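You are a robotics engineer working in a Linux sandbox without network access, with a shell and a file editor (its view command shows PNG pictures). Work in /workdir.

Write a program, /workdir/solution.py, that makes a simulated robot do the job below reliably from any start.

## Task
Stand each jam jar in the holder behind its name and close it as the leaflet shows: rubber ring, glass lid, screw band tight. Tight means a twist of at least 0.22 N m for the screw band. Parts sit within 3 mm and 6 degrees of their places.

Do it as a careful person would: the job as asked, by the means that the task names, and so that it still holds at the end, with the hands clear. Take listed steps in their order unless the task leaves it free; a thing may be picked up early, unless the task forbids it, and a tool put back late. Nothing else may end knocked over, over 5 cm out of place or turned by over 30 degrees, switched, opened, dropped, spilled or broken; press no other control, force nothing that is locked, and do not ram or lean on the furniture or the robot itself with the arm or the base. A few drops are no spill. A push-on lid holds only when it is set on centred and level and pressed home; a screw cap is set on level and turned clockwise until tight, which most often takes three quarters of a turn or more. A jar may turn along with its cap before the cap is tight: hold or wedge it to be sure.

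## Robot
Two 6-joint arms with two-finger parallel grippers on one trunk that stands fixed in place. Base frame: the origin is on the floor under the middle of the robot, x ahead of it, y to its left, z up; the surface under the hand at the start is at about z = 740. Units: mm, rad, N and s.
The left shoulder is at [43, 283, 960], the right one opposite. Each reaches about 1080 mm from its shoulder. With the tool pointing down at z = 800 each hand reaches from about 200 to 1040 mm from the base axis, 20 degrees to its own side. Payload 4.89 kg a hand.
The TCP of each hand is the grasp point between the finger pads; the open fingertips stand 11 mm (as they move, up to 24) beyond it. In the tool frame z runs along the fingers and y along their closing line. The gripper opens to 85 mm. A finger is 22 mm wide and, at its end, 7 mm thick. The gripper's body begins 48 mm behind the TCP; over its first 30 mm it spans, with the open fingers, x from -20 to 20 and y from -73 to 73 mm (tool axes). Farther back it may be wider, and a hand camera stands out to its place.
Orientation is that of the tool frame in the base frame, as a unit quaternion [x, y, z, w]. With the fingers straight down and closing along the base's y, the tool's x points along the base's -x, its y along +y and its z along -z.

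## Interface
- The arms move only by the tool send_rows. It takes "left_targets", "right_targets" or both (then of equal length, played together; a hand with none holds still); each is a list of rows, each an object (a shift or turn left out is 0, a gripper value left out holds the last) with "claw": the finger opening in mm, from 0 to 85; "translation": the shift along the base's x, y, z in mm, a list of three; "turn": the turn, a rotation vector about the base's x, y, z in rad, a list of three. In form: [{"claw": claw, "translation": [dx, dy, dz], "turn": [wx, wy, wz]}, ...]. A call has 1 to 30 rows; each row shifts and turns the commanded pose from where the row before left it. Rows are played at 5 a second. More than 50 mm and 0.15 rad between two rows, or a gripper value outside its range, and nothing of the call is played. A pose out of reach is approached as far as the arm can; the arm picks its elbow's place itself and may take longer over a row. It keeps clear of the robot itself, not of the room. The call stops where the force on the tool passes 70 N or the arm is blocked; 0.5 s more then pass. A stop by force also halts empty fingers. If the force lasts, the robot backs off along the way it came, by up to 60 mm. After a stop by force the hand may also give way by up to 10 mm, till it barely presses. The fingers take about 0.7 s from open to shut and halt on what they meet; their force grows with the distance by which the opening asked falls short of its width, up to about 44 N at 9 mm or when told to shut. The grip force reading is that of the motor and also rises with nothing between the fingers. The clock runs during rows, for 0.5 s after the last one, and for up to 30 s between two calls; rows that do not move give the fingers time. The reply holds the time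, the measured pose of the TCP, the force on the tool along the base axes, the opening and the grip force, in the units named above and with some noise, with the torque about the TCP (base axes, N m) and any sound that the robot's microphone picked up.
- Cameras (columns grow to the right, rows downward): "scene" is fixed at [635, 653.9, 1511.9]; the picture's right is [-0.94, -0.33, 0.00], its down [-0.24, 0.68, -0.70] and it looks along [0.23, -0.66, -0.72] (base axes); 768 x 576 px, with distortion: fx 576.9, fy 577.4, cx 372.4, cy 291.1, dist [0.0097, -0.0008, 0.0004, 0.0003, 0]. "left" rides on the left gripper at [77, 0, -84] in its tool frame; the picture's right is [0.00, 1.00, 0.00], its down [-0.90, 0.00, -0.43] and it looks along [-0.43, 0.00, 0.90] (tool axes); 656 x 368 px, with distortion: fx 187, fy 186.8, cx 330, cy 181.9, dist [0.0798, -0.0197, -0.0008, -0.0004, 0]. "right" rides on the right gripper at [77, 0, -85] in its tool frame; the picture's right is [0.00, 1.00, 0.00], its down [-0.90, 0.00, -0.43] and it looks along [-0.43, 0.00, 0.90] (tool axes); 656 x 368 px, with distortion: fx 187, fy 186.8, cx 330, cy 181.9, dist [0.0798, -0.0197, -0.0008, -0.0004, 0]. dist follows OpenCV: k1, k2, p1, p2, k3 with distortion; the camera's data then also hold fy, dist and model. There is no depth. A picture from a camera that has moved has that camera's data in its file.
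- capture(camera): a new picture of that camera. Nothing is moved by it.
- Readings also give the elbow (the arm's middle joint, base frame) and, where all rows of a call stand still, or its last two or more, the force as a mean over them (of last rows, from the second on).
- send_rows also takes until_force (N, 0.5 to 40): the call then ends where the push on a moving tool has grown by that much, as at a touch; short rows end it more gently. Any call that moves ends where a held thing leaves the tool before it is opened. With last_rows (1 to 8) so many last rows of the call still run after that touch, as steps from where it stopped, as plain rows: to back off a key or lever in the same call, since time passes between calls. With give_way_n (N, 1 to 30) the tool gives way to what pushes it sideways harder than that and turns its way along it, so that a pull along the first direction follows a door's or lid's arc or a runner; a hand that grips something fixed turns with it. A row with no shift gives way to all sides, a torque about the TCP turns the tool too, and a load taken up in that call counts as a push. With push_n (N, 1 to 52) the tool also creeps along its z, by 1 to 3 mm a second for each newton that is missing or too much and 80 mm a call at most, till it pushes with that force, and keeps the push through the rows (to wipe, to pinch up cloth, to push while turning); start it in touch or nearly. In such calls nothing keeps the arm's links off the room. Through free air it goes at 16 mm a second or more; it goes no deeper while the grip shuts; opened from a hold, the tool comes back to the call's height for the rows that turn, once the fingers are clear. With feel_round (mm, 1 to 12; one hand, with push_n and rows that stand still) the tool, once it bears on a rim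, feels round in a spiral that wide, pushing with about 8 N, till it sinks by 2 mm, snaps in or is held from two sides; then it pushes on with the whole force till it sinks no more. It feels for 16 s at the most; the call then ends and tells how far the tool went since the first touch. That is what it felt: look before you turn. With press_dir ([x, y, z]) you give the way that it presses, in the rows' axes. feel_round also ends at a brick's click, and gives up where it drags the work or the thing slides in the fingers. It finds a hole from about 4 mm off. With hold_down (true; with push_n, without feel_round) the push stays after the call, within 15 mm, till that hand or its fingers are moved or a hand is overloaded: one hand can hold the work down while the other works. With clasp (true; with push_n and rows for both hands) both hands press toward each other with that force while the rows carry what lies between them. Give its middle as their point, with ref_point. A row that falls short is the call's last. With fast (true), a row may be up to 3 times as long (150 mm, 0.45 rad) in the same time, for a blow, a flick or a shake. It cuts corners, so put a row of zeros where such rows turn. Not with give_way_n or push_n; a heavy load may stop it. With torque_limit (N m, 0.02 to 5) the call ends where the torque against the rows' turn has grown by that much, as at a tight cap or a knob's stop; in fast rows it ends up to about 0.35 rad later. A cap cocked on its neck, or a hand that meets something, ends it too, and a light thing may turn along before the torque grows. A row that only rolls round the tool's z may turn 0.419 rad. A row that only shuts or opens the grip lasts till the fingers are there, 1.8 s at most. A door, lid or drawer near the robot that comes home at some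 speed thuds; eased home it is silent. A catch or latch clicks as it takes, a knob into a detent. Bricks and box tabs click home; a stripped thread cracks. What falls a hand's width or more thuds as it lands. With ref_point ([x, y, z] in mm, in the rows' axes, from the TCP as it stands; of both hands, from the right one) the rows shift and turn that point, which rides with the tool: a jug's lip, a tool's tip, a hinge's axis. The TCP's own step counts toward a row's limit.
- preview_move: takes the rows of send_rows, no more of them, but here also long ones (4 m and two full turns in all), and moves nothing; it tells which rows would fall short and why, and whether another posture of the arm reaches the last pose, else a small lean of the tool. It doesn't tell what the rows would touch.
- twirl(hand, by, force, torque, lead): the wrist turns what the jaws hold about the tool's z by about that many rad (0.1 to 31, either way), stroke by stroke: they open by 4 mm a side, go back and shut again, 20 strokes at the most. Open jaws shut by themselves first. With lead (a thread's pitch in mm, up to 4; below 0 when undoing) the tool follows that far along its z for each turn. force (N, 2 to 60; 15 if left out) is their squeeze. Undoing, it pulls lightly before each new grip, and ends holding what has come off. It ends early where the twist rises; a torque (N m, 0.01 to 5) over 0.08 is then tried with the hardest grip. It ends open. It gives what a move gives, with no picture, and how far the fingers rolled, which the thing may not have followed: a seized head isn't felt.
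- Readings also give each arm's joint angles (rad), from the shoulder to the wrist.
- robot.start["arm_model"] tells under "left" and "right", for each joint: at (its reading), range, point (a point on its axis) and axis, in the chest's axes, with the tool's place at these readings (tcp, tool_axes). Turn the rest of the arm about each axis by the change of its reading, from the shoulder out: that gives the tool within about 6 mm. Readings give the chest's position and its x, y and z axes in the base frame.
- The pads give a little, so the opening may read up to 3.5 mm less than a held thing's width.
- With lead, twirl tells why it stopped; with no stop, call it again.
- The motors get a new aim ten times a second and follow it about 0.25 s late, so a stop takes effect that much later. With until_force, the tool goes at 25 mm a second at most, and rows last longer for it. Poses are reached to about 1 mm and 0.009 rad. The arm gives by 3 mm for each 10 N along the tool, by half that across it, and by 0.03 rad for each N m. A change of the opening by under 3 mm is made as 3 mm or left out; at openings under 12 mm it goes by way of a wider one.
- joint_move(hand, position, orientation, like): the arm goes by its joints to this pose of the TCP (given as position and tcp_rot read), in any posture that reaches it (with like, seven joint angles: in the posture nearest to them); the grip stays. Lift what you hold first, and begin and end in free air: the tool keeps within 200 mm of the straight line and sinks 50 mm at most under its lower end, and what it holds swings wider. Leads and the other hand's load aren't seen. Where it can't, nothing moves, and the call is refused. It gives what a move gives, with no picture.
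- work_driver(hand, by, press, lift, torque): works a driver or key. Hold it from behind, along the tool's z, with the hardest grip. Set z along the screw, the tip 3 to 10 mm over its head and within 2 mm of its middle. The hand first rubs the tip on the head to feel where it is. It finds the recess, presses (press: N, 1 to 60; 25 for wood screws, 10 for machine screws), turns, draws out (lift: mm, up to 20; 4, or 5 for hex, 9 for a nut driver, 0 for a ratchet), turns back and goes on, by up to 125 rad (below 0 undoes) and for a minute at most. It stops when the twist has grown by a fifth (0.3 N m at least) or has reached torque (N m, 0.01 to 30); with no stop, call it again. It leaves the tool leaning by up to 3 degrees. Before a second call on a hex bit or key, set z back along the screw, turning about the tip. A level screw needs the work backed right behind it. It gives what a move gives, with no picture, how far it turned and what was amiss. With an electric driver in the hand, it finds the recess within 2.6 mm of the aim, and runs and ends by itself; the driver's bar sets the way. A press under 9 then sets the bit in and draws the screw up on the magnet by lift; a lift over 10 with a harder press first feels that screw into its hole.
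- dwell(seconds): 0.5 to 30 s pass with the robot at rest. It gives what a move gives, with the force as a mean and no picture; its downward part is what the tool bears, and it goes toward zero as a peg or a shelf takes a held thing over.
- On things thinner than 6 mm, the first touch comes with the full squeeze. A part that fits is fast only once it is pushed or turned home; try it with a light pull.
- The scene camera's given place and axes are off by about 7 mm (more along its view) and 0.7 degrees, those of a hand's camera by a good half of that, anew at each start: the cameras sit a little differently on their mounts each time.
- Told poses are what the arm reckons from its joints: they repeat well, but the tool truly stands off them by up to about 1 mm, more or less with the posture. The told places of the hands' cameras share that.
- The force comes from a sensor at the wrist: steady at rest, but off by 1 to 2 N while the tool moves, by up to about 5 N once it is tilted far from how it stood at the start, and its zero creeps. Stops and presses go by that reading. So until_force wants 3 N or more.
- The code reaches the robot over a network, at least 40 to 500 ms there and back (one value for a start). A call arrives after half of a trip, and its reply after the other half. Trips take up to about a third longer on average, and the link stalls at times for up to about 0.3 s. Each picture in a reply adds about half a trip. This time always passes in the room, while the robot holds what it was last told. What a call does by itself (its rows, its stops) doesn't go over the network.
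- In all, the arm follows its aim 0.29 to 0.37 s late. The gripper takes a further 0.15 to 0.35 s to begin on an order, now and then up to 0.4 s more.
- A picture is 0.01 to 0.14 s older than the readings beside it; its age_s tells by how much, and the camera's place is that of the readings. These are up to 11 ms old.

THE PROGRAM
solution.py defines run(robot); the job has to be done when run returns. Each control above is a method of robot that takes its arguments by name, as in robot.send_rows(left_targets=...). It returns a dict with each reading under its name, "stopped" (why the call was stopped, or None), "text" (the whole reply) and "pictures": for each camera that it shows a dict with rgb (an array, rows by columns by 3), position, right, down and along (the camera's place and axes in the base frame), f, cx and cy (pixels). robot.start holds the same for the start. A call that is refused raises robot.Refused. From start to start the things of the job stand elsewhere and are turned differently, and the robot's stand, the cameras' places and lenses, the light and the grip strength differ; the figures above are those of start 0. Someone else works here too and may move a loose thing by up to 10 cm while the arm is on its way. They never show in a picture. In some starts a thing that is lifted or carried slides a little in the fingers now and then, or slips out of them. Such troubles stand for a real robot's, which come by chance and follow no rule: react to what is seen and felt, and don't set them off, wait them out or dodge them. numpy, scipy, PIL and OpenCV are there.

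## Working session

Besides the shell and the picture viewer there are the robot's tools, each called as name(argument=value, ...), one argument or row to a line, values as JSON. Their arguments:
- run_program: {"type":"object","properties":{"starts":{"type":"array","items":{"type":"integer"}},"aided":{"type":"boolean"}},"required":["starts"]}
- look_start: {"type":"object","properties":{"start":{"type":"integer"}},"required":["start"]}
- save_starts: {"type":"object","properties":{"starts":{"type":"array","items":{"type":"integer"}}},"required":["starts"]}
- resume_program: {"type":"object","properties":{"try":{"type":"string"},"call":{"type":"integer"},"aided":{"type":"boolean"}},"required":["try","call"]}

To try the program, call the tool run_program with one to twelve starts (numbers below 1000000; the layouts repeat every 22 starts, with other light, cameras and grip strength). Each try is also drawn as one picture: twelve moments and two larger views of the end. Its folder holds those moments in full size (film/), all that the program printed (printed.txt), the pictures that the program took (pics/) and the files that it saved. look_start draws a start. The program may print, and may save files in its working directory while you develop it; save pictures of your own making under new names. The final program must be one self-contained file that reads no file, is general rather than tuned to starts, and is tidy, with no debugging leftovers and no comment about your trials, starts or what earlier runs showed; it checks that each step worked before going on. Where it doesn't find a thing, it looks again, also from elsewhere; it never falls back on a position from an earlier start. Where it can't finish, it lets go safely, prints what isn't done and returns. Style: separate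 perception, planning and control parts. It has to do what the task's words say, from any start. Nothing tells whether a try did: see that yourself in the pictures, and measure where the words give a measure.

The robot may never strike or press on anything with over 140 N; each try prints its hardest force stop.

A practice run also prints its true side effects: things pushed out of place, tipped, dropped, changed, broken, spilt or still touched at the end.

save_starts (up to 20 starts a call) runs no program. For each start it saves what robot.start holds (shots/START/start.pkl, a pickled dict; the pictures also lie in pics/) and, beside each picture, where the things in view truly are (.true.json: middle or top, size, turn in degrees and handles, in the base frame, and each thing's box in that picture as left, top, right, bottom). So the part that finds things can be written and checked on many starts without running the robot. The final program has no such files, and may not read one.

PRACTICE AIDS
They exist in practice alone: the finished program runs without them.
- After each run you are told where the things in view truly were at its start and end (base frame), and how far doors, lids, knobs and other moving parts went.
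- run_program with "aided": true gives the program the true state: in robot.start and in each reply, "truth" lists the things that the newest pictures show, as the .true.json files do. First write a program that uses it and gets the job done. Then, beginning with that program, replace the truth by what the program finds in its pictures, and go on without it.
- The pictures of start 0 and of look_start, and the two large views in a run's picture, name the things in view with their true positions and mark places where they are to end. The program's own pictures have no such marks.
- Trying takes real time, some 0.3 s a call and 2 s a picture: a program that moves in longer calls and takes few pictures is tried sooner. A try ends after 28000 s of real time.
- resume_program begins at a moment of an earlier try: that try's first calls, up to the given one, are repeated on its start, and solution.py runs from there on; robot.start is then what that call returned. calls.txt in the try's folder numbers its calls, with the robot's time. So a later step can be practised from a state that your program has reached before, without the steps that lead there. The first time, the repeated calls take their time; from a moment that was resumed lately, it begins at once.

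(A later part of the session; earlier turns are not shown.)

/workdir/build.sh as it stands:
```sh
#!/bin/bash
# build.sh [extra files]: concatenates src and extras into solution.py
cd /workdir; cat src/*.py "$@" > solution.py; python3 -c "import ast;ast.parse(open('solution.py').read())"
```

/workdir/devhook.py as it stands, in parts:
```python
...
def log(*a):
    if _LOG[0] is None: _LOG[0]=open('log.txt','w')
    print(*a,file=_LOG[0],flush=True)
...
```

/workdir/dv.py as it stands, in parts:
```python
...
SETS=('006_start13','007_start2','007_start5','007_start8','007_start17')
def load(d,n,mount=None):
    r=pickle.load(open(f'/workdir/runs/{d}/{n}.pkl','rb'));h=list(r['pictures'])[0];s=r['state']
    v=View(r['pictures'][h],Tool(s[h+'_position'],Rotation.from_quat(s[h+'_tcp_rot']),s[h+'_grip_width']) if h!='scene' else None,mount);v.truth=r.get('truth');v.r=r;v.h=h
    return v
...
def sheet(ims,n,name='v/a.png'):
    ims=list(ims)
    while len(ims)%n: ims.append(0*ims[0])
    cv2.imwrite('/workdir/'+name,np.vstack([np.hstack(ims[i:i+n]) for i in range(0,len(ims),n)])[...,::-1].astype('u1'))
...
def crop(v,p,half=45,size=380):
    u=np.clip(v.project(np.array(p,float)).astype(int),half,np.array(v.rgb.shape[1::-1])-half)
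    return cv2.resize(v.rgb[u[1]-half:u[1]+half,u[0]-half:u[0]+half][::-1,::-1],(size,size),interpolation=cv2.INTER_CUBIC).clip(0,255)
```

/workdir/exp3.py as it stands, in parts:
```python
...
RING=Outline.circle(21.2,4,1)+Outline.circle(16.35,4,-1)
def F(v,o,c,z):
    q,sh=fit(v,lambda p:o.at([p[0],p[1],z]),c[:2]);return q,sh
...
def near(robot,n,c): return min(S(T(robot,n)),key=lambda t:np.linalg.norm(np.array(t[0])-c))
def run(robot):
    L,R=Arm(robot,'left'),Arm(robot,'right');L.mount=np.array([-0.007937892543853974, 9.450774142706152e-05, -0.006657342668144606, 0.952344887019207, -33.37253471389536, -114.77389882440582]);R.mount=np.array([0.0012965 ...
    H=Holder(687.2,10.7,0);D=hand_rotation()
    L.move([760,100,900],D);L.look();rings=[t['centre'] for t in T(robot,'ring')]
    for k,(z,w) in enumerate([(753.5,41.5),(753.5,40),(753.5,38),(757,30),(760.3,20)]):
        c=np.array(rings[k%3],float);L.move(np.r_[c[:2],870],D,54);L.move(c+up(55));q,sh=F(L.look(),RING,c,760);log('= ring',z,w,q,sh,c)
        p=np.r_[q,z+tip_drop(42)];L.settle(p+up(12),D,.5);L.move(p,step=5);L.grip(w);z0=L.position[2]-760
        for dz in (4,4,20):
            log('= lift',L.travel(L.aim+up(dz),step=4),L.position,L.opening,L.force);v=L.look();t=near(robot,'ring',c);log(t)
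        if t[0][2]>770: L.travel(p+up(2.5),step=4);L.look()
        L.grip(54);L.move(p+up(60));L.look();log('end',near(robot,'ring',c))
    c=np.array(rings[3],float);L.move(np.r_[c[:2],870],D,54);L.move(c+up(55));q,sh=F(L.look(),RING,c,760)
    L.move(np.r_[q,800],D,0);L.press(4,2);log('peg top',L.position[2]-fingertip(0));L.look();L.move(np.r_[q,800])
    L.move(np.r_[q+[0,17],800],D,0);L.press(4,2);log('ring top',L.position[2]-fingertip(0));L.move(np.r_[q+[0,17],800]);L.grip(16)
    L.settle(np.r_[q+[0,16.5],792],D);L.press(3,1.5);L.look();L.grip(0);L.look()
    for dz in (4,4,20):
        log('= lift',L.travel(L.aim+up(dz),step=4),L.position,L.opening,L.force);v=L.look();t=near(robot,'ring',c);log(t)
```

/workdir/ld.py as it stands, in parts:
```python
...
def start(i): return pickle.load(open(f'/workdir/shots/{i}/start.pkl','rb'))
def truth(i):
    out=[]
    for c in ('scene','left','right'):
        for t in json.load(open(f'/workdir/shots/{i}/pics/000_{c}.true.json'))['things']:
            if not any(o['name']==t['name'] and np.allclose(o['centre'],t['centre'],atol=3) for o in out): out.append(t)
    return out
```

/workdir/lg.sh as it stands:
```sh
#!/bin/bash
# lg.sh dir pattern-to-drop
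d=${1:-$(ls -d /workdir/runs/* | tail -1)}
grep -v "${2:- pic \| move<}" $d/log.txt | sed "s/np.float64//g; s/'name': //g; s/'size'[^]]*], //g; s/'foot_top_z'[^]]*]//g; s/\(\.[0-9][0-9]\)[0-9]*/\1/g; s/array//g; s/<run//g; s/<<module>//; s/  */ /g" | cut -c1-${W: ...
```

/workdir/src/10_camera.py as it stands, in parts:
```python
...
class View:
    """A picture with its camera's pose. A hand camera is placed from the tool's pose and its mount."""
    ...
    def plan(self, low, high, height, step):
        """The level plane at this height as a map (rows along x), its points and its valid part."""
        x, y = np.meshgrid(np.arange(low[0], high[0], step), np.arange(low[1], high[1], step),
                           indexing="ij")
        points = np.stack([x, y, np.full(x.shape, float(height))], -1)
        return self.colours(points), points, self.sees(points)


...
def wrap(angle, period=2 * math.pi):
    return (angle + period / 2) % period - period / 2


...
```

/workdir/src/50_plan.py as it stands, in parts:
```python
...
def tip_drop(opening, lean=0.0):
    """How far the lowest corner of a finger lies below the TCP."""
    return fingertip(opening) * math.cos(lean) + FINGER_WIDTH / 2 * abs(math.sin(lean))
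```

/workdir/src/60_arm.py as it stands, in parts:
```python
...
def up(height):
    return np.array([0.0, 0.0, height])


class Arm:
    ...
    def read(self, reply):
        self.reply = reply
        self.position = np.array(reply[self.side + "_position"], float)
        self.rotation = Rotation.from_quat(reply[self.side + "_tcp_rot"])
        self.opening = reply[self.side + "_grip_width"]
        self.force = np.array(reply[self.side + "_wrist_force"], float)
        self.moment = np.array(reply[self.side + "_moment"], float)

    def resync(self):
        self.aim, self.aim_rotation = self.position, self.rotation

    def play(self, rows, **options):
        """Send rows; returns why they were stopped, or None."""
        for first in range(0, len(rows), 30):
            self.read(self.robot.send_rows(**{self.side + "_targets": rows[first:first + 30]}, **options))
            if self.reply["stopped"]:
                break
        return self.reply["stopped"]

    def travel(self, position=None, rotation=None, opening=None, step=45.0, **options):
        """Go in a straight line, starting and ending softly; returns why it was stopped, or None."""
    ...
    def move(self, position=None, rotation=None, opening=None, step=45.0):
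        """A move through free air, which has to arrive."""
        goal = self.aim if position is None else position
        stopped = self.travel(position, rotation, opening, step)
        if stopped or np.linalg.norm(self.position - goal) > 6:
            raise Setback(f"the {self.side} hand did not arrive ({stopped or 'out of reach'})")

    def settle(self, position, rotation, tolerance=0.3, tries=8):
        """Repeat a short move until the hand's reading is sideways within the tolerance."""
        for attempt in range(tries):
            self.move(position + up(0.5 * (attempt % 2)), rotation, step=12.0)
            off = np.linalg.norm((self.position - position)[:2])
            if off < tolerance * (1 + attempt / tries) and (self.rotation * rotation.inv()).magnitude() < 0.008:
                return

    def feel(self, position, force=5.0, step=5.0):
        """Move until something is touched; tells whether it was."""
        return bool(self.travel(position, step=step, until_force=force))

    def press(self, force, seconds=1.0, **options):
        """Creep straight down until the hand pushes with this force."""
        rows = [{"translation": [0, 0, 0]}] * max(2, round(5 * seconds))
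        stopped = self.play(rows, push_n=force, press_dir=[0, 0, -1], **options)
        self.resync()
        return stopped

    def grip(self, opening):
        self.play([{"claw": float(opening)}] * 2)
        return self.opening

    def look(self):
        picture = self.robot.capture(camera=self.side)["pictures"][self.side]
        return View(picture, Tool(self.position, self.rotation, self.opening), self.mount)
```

```bash
cd /workdir && W=420 ./lg.sh "" " pic \| move<" | head -120
```

```text
= ring [841.53 391.54] 0.95 [841. 392. 762.]
#8 t247.8 l grip [841.7, 391.4, 778.9] [-0.0, 0.2, -0.1] F [0.1, 0.0, 1.0] Mz 0.03 w 42.0 1.6 
#9 t249.5 l run [841.9, 391.3, 786.8] [-0.0, 0.2, -0.1] F [0.0, -0.6, -0.1] Mz 0.02 w 41.2 0.1 
= held [ -0.77 1.39 -18.88] 0.0 21.39 ([841.0, 392.0, 762.0], 0) [841.5 391.4 878.7] 41.2
= jar [737.27 -30.65] 0.53 [ -1.2 1.21 -20.76] 0.11
#22 t270.4 l press [738.2, -31.9, 834.1] [0.0, 0.0, -0.3] F [0.4, -0.5, 3.5] Mz 0.02 w 41.6 0.5 
= base 813.33 tips 811.79
#24 t272.5 l grip [738.0, -31.6, 833.1] [-0.0, 0.1, -0.3] F [0.3, -0.5, 1.1] Mz 0.02 w 52.4 0.0 
= on (([738.78, -31.03, 803.4 ]), (0.56)) (([737.66, -30.62]), (0.57)) ([841.0, 392.0, 762.0], 0)
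= ring [847.6 311.64] 0.93 [848. 312. 762.]
#34 t288.0 l grip [847.5, 311.7, 776.7] [0.3, 0.3, -0.1] F [0.3, -0.3, 1.0] Mz 0.03 w 42.0 1.6 
#35 t289.7 l run [848.0, 311.2, 784.6] [0.3, 0.3, -0.1] F [0.3, -0.6, 0.4] Mz 0.01 w 41.6 0.6 
= held [ -4.49 -0.02 -14.74] 0.55 19.20 ([849.0, 311.0, 859.0], 0) [848.6 311. 876. ] 41.6
= jar [734.59 51.91] 0.40 [ -4.66 -0.18 -14.37] 0.55
#43 t303.2 l press [739.6, 52.1, 833.8] [-0.1, -0.3, 0.1] F [0.8, 0.0, 3.2] Mz 0.03 w 41.6 0.9 
= base 819.42 tips 811.49
#45 t305.3 l grip [739.5, 52.2, 832.7] [-0.1, -0.3, 0.1] F [0.2, -0.3, 0.9] Mz 0.01 w 51.7 0.2 
= on (([733.32, 52.08, 811.78]), (0.35)) (([738.48, 51.21]), (0.57)) ([740.0, 52.0, 815.0], 4)
= ring [853.75 231.79] 0.85 [854. 232. 762.]
#53 t317.4 l grip [853.5, 230.9, 778.6] [0.3, 0.0, 0.0] F [-0.2, -0.6, 1.0] Mz 0.02 w 42.0 1.1 
#54 t319.1 l run [853.7, 231.4, 786.6] [0.3, 0.0, 0.0] F [0.0, -0.7, 0.7] Mz 0.02 w 42.0 0.1 
= held [ -4.81 -0.18 -14.37] 0.56 21.10 ([854.0, 232.0, 861.0], 1) [853.6 231.2 878.2] 42.0
= jar [657.17 -31.19] 0.60 [ 0.21 0.06 -18.79] 0.36
#61 t331.5 l press [658.1, -30.6, 833.3] [-0.1, 0.1, -0.0] F [0.0, -0.8, 1.0] Mz 0.03 w 42.4 1.3 
= base 814.51 tips 810.99
#63 t333.7 l grip [658.1, -30.6, 833.3] [-0.1, 0.1, -0.0] F [0.1, -0.7, 1.1] Mz 0.02 w 52.1 0.1 
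= on (([660.32, -31.17, 809.4 ]), (0.49)) (([657.33, -30.97]), (0.55)) ([658.0, -30.0, 815.0], 4)
= ring [859.77 152.18] 0.87 [860. 153. 762.]
#72 t347.5 l grip [859.6, 151.7, 778.9] [0.3, 0.1, 0.0] F [-0.1, -0.5, 1.2] Mz 0.02 w 42.0 2.8 
#73 t349.2 l run [859.7, 151.9, 786.4] [0.3, 0.1, 0.0] F [-0.2, -0.2, 0.3] Mz 0.02 w 41.2 0.0 
= held [ -5.7 1.72 -18.72] 0.13 21.39 ([860.0, 152.0, 762.0], 0) [859.8 151.7 878.2] 41.2
= jar [657.18 51.07] 0.65 [ -3.15 2.85 -19.5 ] 0.23
#87 t369.9 l press [660.7, 50.1, 834.2] [-0.1, 0.1, -0.0] F [-0.2, -0.7, 2.1] Mz 0.04 w 41.2 0.1 
= base 814.69 tips 811.89
#89 t372.0 l grip [660.6, 50.2, 834.2] [-0.1, -0.2, -0.5] F [0.0, -0.4, 1.1] Mz 0.05 w 52.1 0.0 
= on (([656.33, 51.05, 809.02]), (0.53)) (([657.16, 51.08]), (0.48)) ([860.0, 152.0, 762.0], 0)
= lid [ 794.76 -174.54] 0.95 [ 795. -175. 753.]
#101 t391.9 r grip [795.3, -174.3, 775.9] [0.5, 0.3, -0.3] F [-1.0, -0.2, 3.8] Mz -0.01 w 42.0 16.9 
= held [ -1.04 0.74 -21.83] 0.80 23.89
= jar [732.75 -29.25] 0.42 [ -1.56 1.34 -20.53] 0.73
#113 t408.1 r press [732.7, -29.5, 844.1] [-0.1, -0.1, -0.2] F [-0.1, -0.8, 4.1] Mz 0.02 w 42.0 17.0 
= base 820.2
#114 t425.2 r press [733.0, -29.5, 841.7] [-0.8, -0.5, 0.0] F [3.8, 1.0, 8.2] Mz 0.01 w 42.0 17.8 the right tool went since the first touch: [0.1, -0.1, -2.4]
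= base 817.80
#115 t427.3 r grip [733.1, -29.4, 841.8] [-0.8, -0.5, 0.1] F [-0.1, -0.7, 0.6] Mz -0.02 w 54.0 0.0 
= on ([737.0, -30.0, 816.0], 0) ([841.0, 392.0, 762.0], 0)
= lid [ 816.47 -251.76] 0.98 [ 816. -252. 753.]
#126 t444.5 r grip [816.5, -251.3, 776.2] [-0.2, -0.2, 0.1] F [-0.2, 0.0, 0.7] Mz 0.01 w 42.0 17.8 
= held [ -0.66 0.76 -22.34] 0.88 24.20
= jar [736.76 52.36] 0.37 [ -1.24 1.28 -20.63] 0.69
#141 t465.7 r press [737.1, 52.4, 842.0] [0.3, 0.5, -0.3] F [-0.9, -1.1, 3.5] Mz 0.02 w 42.0 17.4 
= base 817.8
#142 t482.9 r press [737.5, 50.7, 839.5] [-0.8, -0.2, 0.6] F [-2.0, 1.8, 7.4] Mz 0.02 w 42.0 17.3 the right tool went since the first touch: [0.4, -1.5, -2.4]
= base 815.3
#143 t485.1 r grip [737.4, 50.8, 839.5] [-0.8, -0.2, 0.7] F [0.0, -0.8, 0.4] Mz 0.0 w 54.0 0.0 
= on ([737.0, 51.0, 817.0], 0) ([738.0, 51.0, 814.0], 0)
= band [ 874.16 -152.51] 1.0 [ 874. -153. 762.]
#153 t500.1 r grip [874.2, -152.2, 778.0] [0.2, -0.0, 0.3] F [0.1, -0.6, 0.8] Mz 0.01 w 48.8 20.6 
= held [ 0.34 0.19 -29.24] 0.3 26.0
#168 t520.9 r press [732.1, -29.5, 848.6] [0.2, -0.3, -0.1] F [-0.1, -1.0, 3.3] Mz 0.01 w 48.8 20.8 
= base 822.6 ([732.0, -30.0, 833.0], 1)
#169 t541.8 r run [733.7, -31.0, 851.4] [49.8, 0.4, -0.4] F [0.0, -1.2, 0.6] Mz 0.02 w 0.0 23.2 fingers rolled: 2.26 strokes: 2 stopped: the grip shut on nothing
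= tw {'screw band', 'centre': [690.0, 12.0, 792.0], 'yaw': 60.0, 'tilt': 143, } [{'apricot jam jar', 'centre': [738.0, -30.0, 783.0], 'yaw': -90.0, 'tilt': 0, }]
#170 t543.9 r grip [733.7, -31.0, 851.4] [49.8, 0.4, -0.4] F [0.2, -0.7, 0.3] Mz 0.02 w 62.3 0.0 
= band [ 895.83 -229.66] 0.94 [ 895. -230. 762.]
#179 t559.0 r grip [895.4, -229.5, 778.1] [0.1, -0.1, -0.1] F [0.1, -1.1, 0.4] Mz 0.01 w 48.8 20.9 
= held [ 0.8 0.06 -30.28] 0.38 26.10
#187 t571.6 r press [736.0, 52.5, 846.9] [0.1, -0.1, -0.0] F [0.0, -1.1, 0.2] Mz 0.01 w 48.8 20.9 
= base 820.8 ([736.0, 52.0, 831.0], 0)
#188 t572.9 r run [736.0, 52.4, 844.7] [-30.3, -0.1, -0.1] F [0.0, -1.0, 0.4] Mz 0.01 w 48.8 19.8 
= tu 165.0 ([736.0, 52.0, 829.0], 0) -89.0
#189 t574.2 r run [736.3, 52.2, 842.6] [-59.9, 0.0, -0.2] F [0.2, -0.5, 0.6] Mz 0.01 w 48.8 20.7 
= tu 136.0 ([736.0, 52.0, 827.0], 0) -89.0
#190 t575.5 r run [737.0, 52.3, 840.9] [-89.8, -0.2, 0.1] F [1.4, -0.5, 1.8] Mz 0.03 w 48.8 20.1 
= tu 106.0 ([737.0, 52.0, 825.0], 0) -90.0
#191 t576.9 r run [736.1, 52.6, 839.1] [-119.3, 0.0, 0.0] F [0.5, -0.8, 1.0] Mz 0.0 w 48.8 20.1 
= tu 76.0 ([736.0, 53.0, 824.0], 1) -90.0
#192 t578.1 r run [736.2, 53.1, 837.0] [-149.1, -0.1, 0.1] F [-0.3, -1.1, 0.6] Mz 0.02 w 48.8 20.7 
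= tu 46.0 ([736.0, 53.0, 821.0], 1) -90.0
#193 t579.8 r grip [736.2, 53.1, 836.9] [-149.1, -0.1, 0.1] F [0.0, -1.4, 0.9] Mz 0.01 w 60.0 0.0 
#195 t587.2 r grip [735.8, 52.6, 837.8] [-0.1, 0.2, 0.2] F [1.5, 0.3, 1.0] Mz -0.03 w 50.0 26.4 
#196 t588.5 r run [736.3, 52.4, 837.4] [-30.3, 0.2, -0.1] F [1.6, -0.9, 3.4] Mz 0.03 w 50.0 26.4 
= tu 16.0 ([736.0, 52.0, 820.0], 0) -91.0
#197 t589.7 r run [736.7, 52.4, 837.1] [-59.7, 0.2, -0.1] F [1.3, -0.8, 3.1] Mz 0.03 w 50.0 26.6 
= tu -14.0 ([737.0, 52.0, 819.0], 0) -91.0
#198 t591.0 r run [736.6, 52.3, 836.8] [-89.7, 0.2, -0.1] F [0.5, -0.7, 3.9] Mz 0.03 w 50.0 26.6 
= tu -44.0 ([737.0, 52.0, 819.0], 0) -91.0
#199 t592.3 r run [736.7, 52.3, 836.4] [-119.2, 0.3, -0.1] F [1.3, -1.0, 3.1] Mz 0.04 w 50.0 26.4 
= tu -73.0 ([737.0, 52.0, 819.0], 0) -91.0
#200 t593.6 r run [736.6, 52.4, 836.2] [-149.0, 0.3, -0.2] F [0.4, -0.4, 3.2] Mz 0.04 w 50.0 27.0 
= tu -103.0 ([737.0, 52.0, 819.0], 0) -91.0
#201 t595.2 r grip [736.5, 52.4, 835.4] [-149.0, 0.3, -0.2] F [0.3, -0.2, 0.5] Mz 0.01 w 61.9 0.1 
```

```bash
cd /workdir
python3 - <<'E'
s=open('exp3.py').read()
s=s[:s.index("    for k,(z,w) in enumerate")]
s+='''    trials=[(w,sp) for rep in range(3) for sp in (30,4) for w in (42.3,41.8,41.3,40.5,39)]
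    k=0;Q={}
    for w,sp in trials:
        for i in range(4):
            k=(k+1)%4;c=np.array(rings[k],float);t=near(robot,'ring',c)
            if t[1]<2 and np.linalg.norm(t[0]-c)<2.5: break
        L.move(c+up(55),D,54)
        if k not in Q: Q[k]=F(L.look(),RING,c,760)[0]
        p=np.r_[Q[k],753.7+tip_drop(42)];L.settle(p+up(12),D,.4);L.move(p,step=5);L.grip(w);f=L.reply['left_finger_force'];w0=L.opening;z0=L.position[2]-762;e=L.position-p
        if sp==4: st=L.travel(L.aim+up(24),step=4)
        else: st=L.play([dict(translation=[0,0,30]),dict(translation=[0,0,0])]);L.resync()
        if st: L.travel(p+up(25))
        v=L.look();t=near(robot,'ring',L.position-up(15));d=t[0]-L.position
        log('= trial',w,sp,'ring',k,'e',e[:2],'w0',w0,f,'w1',L.opening,'stop',bool(st),'HELD' if t[0][2]>770 else 'LOST','slip',round(-d[2]-z0,1),d[:2],'tilt',t[1])
        if t[0][2]>770: L.travel(np.r_[Q[k],762.5-d[2]],step=8)
        L.grip(54);L.move(p+up(45));L.look();log('end',near(robot,'ring',c))
'''
open('exp3.py','w').write(s)
E
./build.sh exp3.py devhook.py
```

```text
(no output)
```

resume_program(
  try="runs/009_start1",
  call=128,
  aided=true,
)

```text
start 1: the program ran to its end; ended at 726 s after 343 calls; force stops 0; side effects: none; picture: runs/015_start1/film.png
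truly, at the start (base frame, mm): marble jar holder middle [906.0, 11.0, 755.0], turned -89.0 degrees; strawberry jam jar middle [935.0, 239.0, 783.0], turned -86.0 degrees; apricot jam jar middle [942.0, 159.0, 783.0], turned -86.0 degrees; plum jam jar middle [923.0, 398.0, 783.0], turned -86.0 degrees; gooseberry jam jar middle [929.0, 318.0, 783.0], turned -86.0 degrees; rubber ring middle [841.0, 392.0, 762.0], turned -86.0 degrees; rubber ring middle [848.0, 312.0, 762.0], turned -86.0 degrees; rubber ring middle [854.0, 232.0, 762.0], turned -86.0 degrees; rubber ring middle [860.0, 153.0, 762.0], turned -86.0 degrees; glass lid middle [795.0, -175.0, 753.0], turned -74.0 degrees; glass lid middle [816.0, -252.0, 753.0], turned -74.0 degrees; glass lid middle [838.0, -329.0, 753.0], turned -74.0 degrees; glass lid middle [860.0, -406.0, 753.0], turned -74.0 degrees; screw band middle [874.0, -153.0, 762.0], turned -164.0 degrees; screw band middle [895.0, -230.0, 762.0], turned -164.0 degrees; screw band middle [917.0, -307.0, 762.0], turned -164.0 degrees
truly, at the end (base frame, mm): marble jar holder middle [687.0, 11.0, 755.0], turned -90.0 degrees; strawberry jam jar middle [738.0, 52.0, 783.0], turned -90.0 degrees; apricot jam jar middle [737.0, -30.0, 783.0], turned -89.0 degrees; plum jam jar middle [657.0, 52.0, 783.0], turned -90.0 degrees; gooseberry jam jar middle [657.0, -30.0, 783.0], turned -89.0 degrees; rubber ring middle [839.0, 392.0, 762.0], turned -84.0 degrees; rubber ring middle [847.0, 312.0, 762.0], turned -84.0 degrees; rubber ring middle [852.0, 232.0, 762.0], turned -84.0 degrees; rubber ring middle [861.0, 153.0, 762.0], turned -83.0 degrees; glass lid middle [795.0, -175.0, 753.0], turned -74.0 degrees; glass lid middle [816.0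, -252.0, 753.0], turned -74.0 degrees; glass lid middle [838.0, -329.0, 753.0], turned -74.0 degrees; glass lid middle [860.0, -406.0, 753.0], turned -74.0 degrees; screw band middle [874.0, -153.0, 762.0], turned -164.0 degrees; screw band middle [895.0, -230.0, 762.0], turned -164.0 degrees; screw band middle [917.0, -307.0, 762.0], turned -164.0 degrees
```

```bash
cd /workdir && W=420 ./lg.sh "" "^#" | paste - - | head -120
```

```text
= trial 42.3 30 ring 1 e [-0.01 0.2 ] w0 42.4 0.1 w1 42.4 stop False LOST slip 30.6 [-0.3 0.7] tilt 0	end ([847.0, 312.0, 762.0], 0)
= trial 41.8 30 ring 2 e [-0.17 -0.63] w0 42.4 0.1 w1 42.4 stop False LOST slip 29.5 [ 1.2 -0.9] tilt 0	end ([854.0, 231.0, 762.0], 0)
= trial 41.3 30 ring 3 e [ 0.26 -0.21] w0 42.0 1.7 w1 41.6 stop False HELD slip 3.3 [0.1 0. ] tilt 1	end ([860.0, 152.0, 762.0], 0)
= trial 40.5 30 ring 0 e [ 0.16 -0.41] w0 42.0 3.8 w1 40.5 stop True LOST slip 25.2 [-0.8 0.5] tilt 0	end ([841.0, 392.0, 762.0], 0)
= trial 39 30 ring 1 e [0.29 0.3 ] w0 42.0 8.9 w1 38.4 stop True LOST slip 25.3 [-0.8 0.6] tilt 0	end ([847.0, 312.0, 762.0], 0)
= trial 42.3 4 ring 2 e [ 0.63 -0.23] w0 42.4 0.1 w1 42.4 stop False LOST slip 24.0 [0.1 0.4] tilt 0	end ([853.0, 232.0, 762.0], 0)
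= trial 41.8 4 ring 3 e [-0.34 0.29] w0 42.0 1.2 w1 41.6 stop False HELD slip 1.5 [-0.2 0.5] tilt 1	end ([860.0, 153.0, 762.0], 0)
= trial 41.3 4 ring 0 e [ 0.36 -0.21] w0 42.0 0.6 w1 42.0 stop False HELD slip 0.2 [-0.7 0.7] tilt 0	end ([841.0, 392.0, 762.0], 0)
= trial 40.5 4 ring 1 e [-0.01 0.2 ] w0 42.0 3.2 w1 40.5 stop True LOST slip 25.0 [-0.7 0.8] tilt 0	end ([847.0, 312.0, 762.0], 0)
= trial 39 4 ring 2 e [-0.07 0.07] w0 42.0 8.4 w1 38.4 stop True LOST slip 24.6 [1. 0.5] tilt 0	end ([854.0, 232.0, 762.0], 0)
= trial 42.3 30 ring 3 e [ 0.76 -0.31] w0 42.4 0.0 w1 42.4 stop False LOST slip 30.3 [0. 1.] tilt 0	end ([860.0, 153.0, 762.0], 0)
= trial 41.8 30 ring 0 e [ 0.06 -0.31] w0 42.0 1.0 w1 42.0 stop False HELD slip 2.3 [-0.9 0.2] tilt 1	end ([841.0, 392.0, 762.0], 0)
= trial 41.3 30 ring 1 e [-0.31 -0. ] w0 42.0 2.2 w1 40.9 stop False LOST slip 30.3 [-1.2 0.4] tilt 0	end ([847.0, 312.0, 762.0], 0)
= trial 40.5 30 ring 2 e [ 0.23 -0.33] w0 42.0 3.2 w1 40.5 stop True LOST slip 24.6 [-0.2 0.1] tilt 0	end ([853.0, 232.0, 762.0], 0)
= trial 39 30 ring 3 e [-0.04 0.09] w0 42.0 8.4 w1 38.4 stop True LOST slip 24.7 [0.6 0.9] tilt 0	end ([860.0, 153.0, 762.0], 0)
= trial 42.3 4 ring 0 e [-0.44 -0.51] w0 42.4 0.0 w1 42.4 stop False LOST slip 24.6 [-0.3 0.6] tilt 0	end ([841.0, 392.0, 762.0], 0)
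= trial 41.8 4 ring 1 e [-0.41 -0.1 ] w0 42.0 0.8 w1 42.0 stop False HELD slip 1.4 [-0.6 0.7] tilt 1	end ([847.0, 312.0, 762.0], 0)
= trial 41.3 4 ring 2 e [-0.27 -0.13] w0 42.0 2.8 w1 41.2 stop False HELD slip 4.0 [-0.2 0.8] tilt 2	end ([853.0, 232.0, 762.0], 0)
= trial 40.5 4 ring 3 e [0.06 0.29] w0 42.0 3.3 w1 40.9 stop False HELD slip 4.1 [0. 0.7] tilt 1	end ([860.0, 153.0, 762.0], 0)
= trial 39 4 ring 0 e [0.16 0.59] w0 42.0 8.1 w1 38.4 stop True LOST slip 25.1 [-0.8 0.3] tilt 0	end ([840.0, 392.0, 762.0], 0)
= trial 42.3 30 ring 1 e [0.49 0.3 ] w0 42.4 0.1 w1 42.4 stop False LOST slip 30.2 [-0.8 0.7] tilt 0	end ([847.0, 312.0, 762.0], 0)
= trial 41.8 30 ring 2 e [0.53 0.27] w0 42.0 1.1 w1 42.0 stop False HELD slip 3.0 [-0.7 -0.1] tilt 0	end ([852.0, 232.0, 762.0], 0)
= trial 41.3 30 ring 3 e [-0.44 0.19] w0 42.0 0.5 w1 42.0 stop False HELD slip 0.1 [0.4 0.7] tilt 0	end ([860.0, 153.0, 762.0], 0)
= trial 40.5 30 ring 0 e [-0.04 0.09] w0 42.0 3.1 w1 40.5 stop True LOST slip 25.1 [-1.2 0.2] tilt 0	end ([840.0, 392.0, 762.0], 0)
= trial 39 30 ring 1 e [ 0.19 -0.1 ] w0 42.0 8.6 w1 38.4 stop True LOST slip 25.1 [-0.3 0.4] tilt 0	end ([848.0, 312.0, 762.0], 0)
= trial 42.3 4 ring 2 e [ 0.53 -0.03] w0 42.4 0.0 w1 42.4 stop False LOST slip 24.3 [-1.5 0.6] tilt 0	end ([852.0, 232.0, 762.0], 0)
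= trial 41.8 4 ring 3 e [-0.34 -0.51] w0 42.0 0.5 w1 42.0 stop False HELD slip 0.9 [1. 0.9] tilt 1	end ([861.0, 153.0, 762.0], 0)
= trial 41.3 4 ring 0 e [ 0.86 -0.01] w0 42.0 0.7 w1 42.0 stop False HELD slip -0.1 [-2. 0.6] tilt 0	end ([839.0, 392.0, 762.0], 2)
= trial 40.5 4 ring 1 e [-0.41 0.2 ] w0 42.0 3.2 w1 40.5 stop True LOST slip 25.3 [-1.1 0.4] tilt 0	end ([847.0, 312.0, 762.0], 0)
= trial 39 4 ring 2 e [ 1.03 -0.23] w0 42.0 8.4 w1 38.4 stop True LOST slip 25.6 [-0.8 0.9] tilt 0	end ([852.0, 232.0, 762.0], 0)
```

```bash
cd /workdir
cat ld.py; cat > t5.py <<'E'
from dv import *
from ld import *
ims=[]
for i in range(22):
    s=start(i);v=View(s['pictures']['scene']);T=truth(i)
    T=T if isinstance(T,list) else list(T.values())
    im,pts,ok=v.plan((560,-330),(1060,330),750,2.5);im=im.clip(0,255).astype('u1').copy()
    H=[t for t in T if 'holder' in t['name']][0]
    J=[t for t in T if 'jam jar' in t['name']]
    print(i,H['centre'][:2],round(H['yaw']+90),[(t['name'][0],int(t['centre'][0]),int(t['centre'][1]),int(wrap(t['yaw']+90,180))) for t in J])
    im=np.ascontiguousarray(im[::-1,::-1]);cv2.putText(im,str(i),(3,15),0,.5,(255,255,0),1);ims.append(im)
sheet(ims,6)
E
python3 t5.py
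```

```text
import pickle,json,numpy as np
def start(i): return pickle.load(open(f'/workdir/shots/{i}/start.pkl','rb'))
def truth(i):
    out=[]
    for c in ('scene','left','right'):
        for t in json.load(open(f'/workdir/shots/{i}/pics/000_{c}.true.json'))['things']:
            if not any(o['name']==t['name'] and np.allclose(o['centre'],t['centre'],atol=3) for o in out): out.append(t)
    return out
0 [877.0, -1.0] 4 [('s', 947, 236, 4), ('a', 950, 137, 71), ('p', 936, 396, 4), ('g', 942, 316, 4)]
1 [906.0, 11.0] 1 [('s', 935, 239, 4), ('a', 942, 159, 4), ('p', 923, 398, 4), ('g', 929, 318, 4)]
2 [924.0, 56.0] 7 [('s', 937, 293, 4), ('a', 943, 214, 4), ('p', 925, 453, 4), ('g', 931, 373, 4)]
3 [884.0, -13.0] 6 [('s', 927, 213, 0), ('a', 928, 133, 0), ('p', 926, 373, 0), ('g', 927, 293, 0)]
4 [899.0, -5.0] 11 [('s', 939, 226, -78), ('a', 927, 159, -4), ('p', 943, 399, -4), ('g', 938, 319, -4)]
5 [933.0, -1.0] -2 [('s', 907, 232, -17), ('a', 877, 140, -20), ('p', 954, 385, -17), ('g', 931, 309, -17)]
6 [910.0, -7.0] -10 [('s', 907, 243, 1), ('a', 909, 163, 1), ('p', 904, 403, 1), ('g', 906, 323, 1)]
7 [880.0, -18.0] -6 [('s', 909, 225, -1), ('a', 909, 145, -1), ('p', 911, 385, -1), ('g', 910, 305, -1)]
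8 [918.0, 62.0] -10 [('s', 953, 311, 85), ('a', 939, 215, 0), ('p', 936, 447, -35), ('g', 939, 375, 0)]
9 [914.0, 17.0] -6 [('s', 939, 245, 0), ('a', 939, 165, 0), ('p', 939, 405, 0), ('g', 939, 325, 0)]
10 [916.0, -22.0] -1 [('s', 925, 230, 9), ('a', 923, 148, -87), ('p', 901, 389, 9), ('g', 913, 310, 9)]
11 [902.0, -6.0] 2 [('s', 903, 239, -6), ('a', 895, 159, -6), ('p', 938, 387, -20), ('g', 912, 319, -6)]
12 [892.0, -10.0] 11 [('s', 914, 239, -1), ('a', 912, 159, -1), ('p', 925, 410, -89), ('g', 916, 319, -1)]
13 [909.0, -4.0] 16 [('s', 930, 242, -4), ('a', 925, 163, -4), ('p', 955, 391, -20), ('g', 935, 322, -4)]
14 [930.0, 7.0] -3 [('s', 904, 223, 85), ('a', 917, 143, 67), ('p', 893, 418, -32), ('g', 912, 322, 6)]
15 [871.0, -4.0] -2 [('s', 917, 233, -5), ('a', 911, 153, -5), ('p', 943, 385, -58), ('g', 923, 313, -5)]
16 [915.0, -10.0] 5 [('s', 907, 231, 0), ('a', 908, 151, 0), ('p', 906, 391, 0), ('g', 907, 311, 0)]
17 [911.0, -56.0] 1 [('s', 924, 176, 4), ('a', 942, 116, 8), ('p', 913, 368, -79), ('g', 918, 274, 8)]
18 [941.0, -20.0] 4 [('s', 917, 239, 5), ('a', 925, 159, 5), ('p', 888, 406, 60), ('g', 910, 318, 5)]
19 [890.0, -90.0] -4 [('s', 937, 143, -1), ('a', 935, 63, -1), ('p', 940, 303, -1), ('g', 938, 223, -1)]
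20 [874.0, 78.0] -2 [('s', 916, 315, -8), ('a', 905, 236, -8), ('p', 931, 493, -24), ('g', 927, 395, -8)]
21 [876.0, 26.0] -3 [('s', 939, 285, 7), ('a', 948, 205, 7), ('p', 921, 444, 7), ('g', 930, 364, 7)]
```

View /workdir/v/a.png

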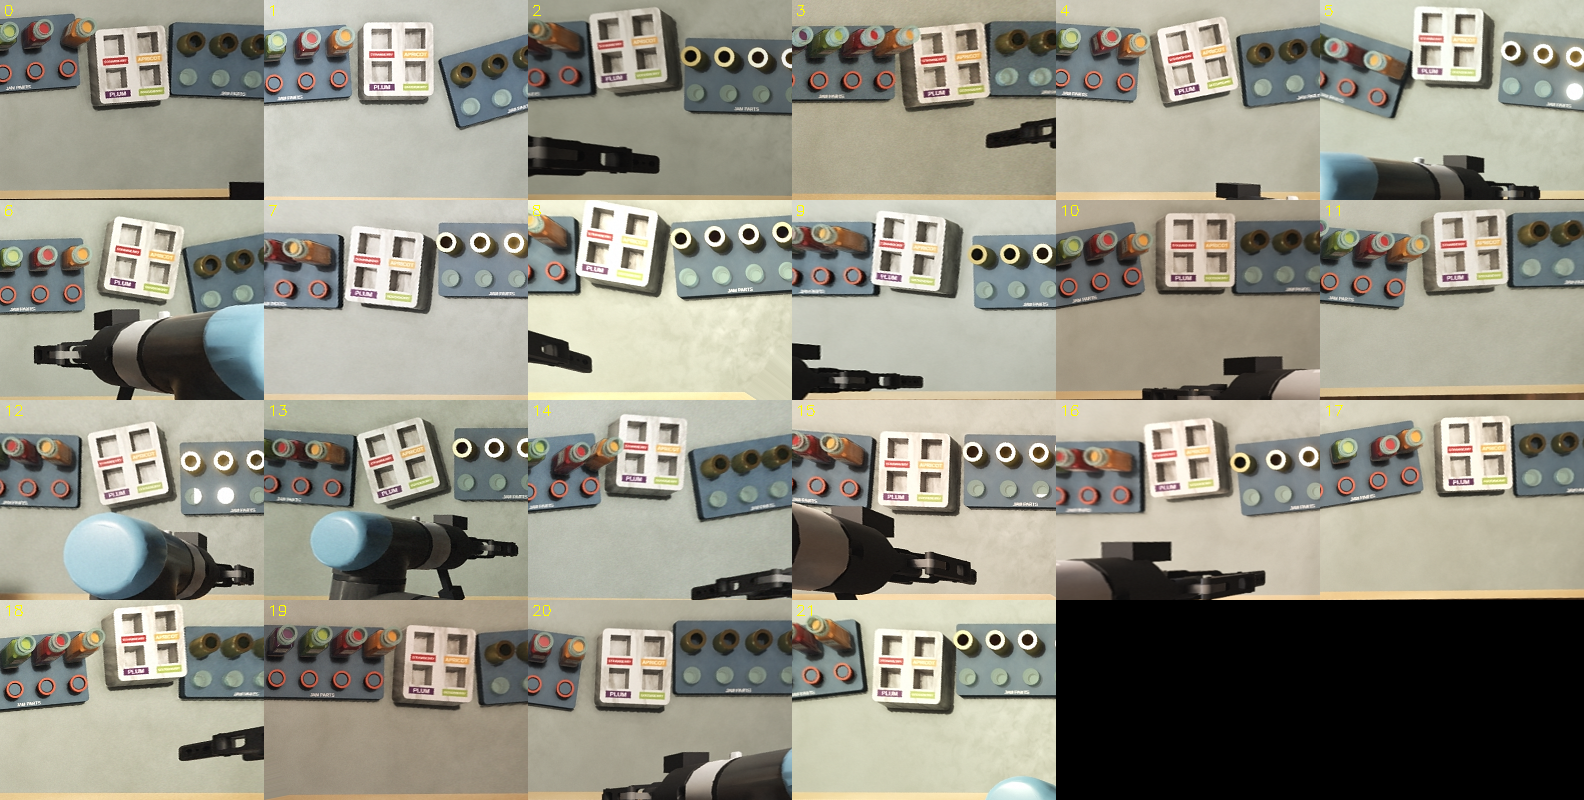

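```bash
cd /workdir && cat > t5.py <<'E'
from dv import *
M=pickle.load(open('mounts.pkl','rb'))
ims=[]
for d in SETS:
    for n in ('sl','sr'):
        v=load(d,n,M[(d,n[1])][0]);print(d,n,v.tool.position)
        ims.append(v.rgb[::-1,::-1])
sheet(ims,2)
E
python3 t5.py
```

```text
006_start13 sl [799.8 270.  939.6]
006_start13 sr [ 799.9 -269.5  939.6]
007_start2 sl [799.5 269.7 939.5]
007_start2 sr [ 799.9 -268.6  940.2]
007_start5 sl [800.1 270.1 940. ]
007_start5 sr [ 799.8 -270.9  940.3]
007_start8 sl [800.7 270.6 940. ]
007_start8 sr [ 800.1 -269.6  940.4]
007_start17 sl [800.3 270.5 939.8]
007_start17 sr [ 800.9 -269.2  939.8]
```

View /workdir/v/a.png

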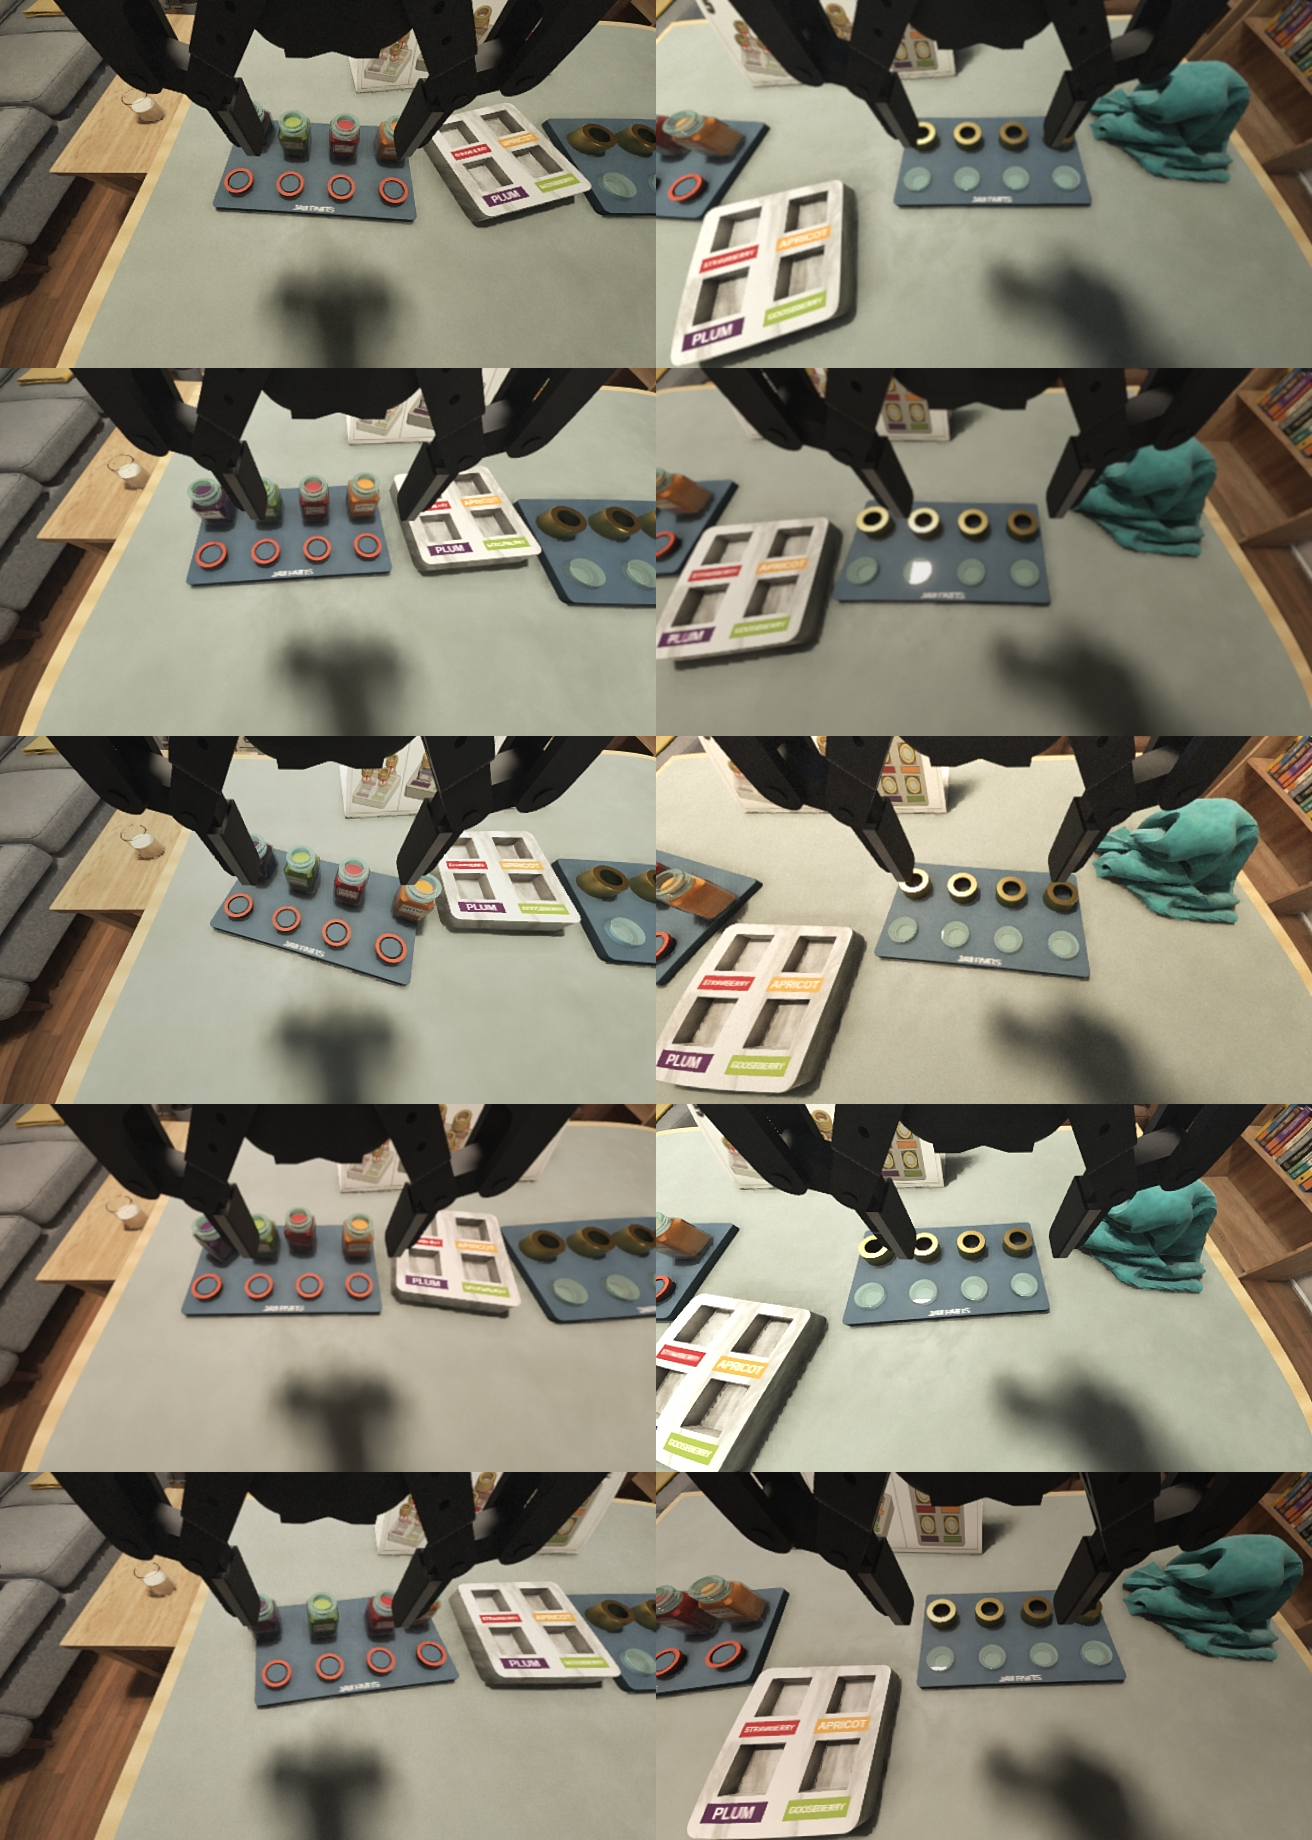

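```bash
cd /workdir && cat > t5.py <<'E'
from dv import *
M=pickle.load(open('mounts.pkl','rb'))
ims=[]
for d in SETS:
    for n in ('jar0','jar1','jar3','part0','part2','part3'):
        h='l' if n[0]=='j' else 'r'
        v=load(d,n,M[(d,h)][0])
        T=[t for t in v.truth if ('jam jar' in t['name'] if h=='l' else 'lid' in t['name'] or 'band' in t['name'])]
        t=min(T,key=lambda t:np.linalg.norm(np.array(t['centre'][:2])-v.tool.position[:2]))
        if d==SETS[0]: print(d,n,v.tool.position,t['centre'],t['yaw'])
        ims.append(crop(v,np.array(t['centre'])+[0,0,8],48,250))
sheet(ims,6)
E
python3 t5.py
```

```text
006_start13 jar0 [930.6 242.4 855. ] [930.0, 242.0, 783.0] -94.0
006_start13 jar1 [924.7 162.7 854.6] [925.0, 163.0, 783.0] -94.0
006_start13 jar3 [934.8 321.6 855. ] [935.0, 322.0, 783.0] -94.0
006_start13 part0 [ 857.1 -165.5  813.1] [857.0, -165.0, 753.0] -90.0
006_start13 part2 [ 938.6 -164.4  822.4] [939.0, -165.0, 762.0] 180.0
006_start13 part3 [ 938.5 -245.7  822.1] [939.0, -245.0, 762.0] 180.0
```

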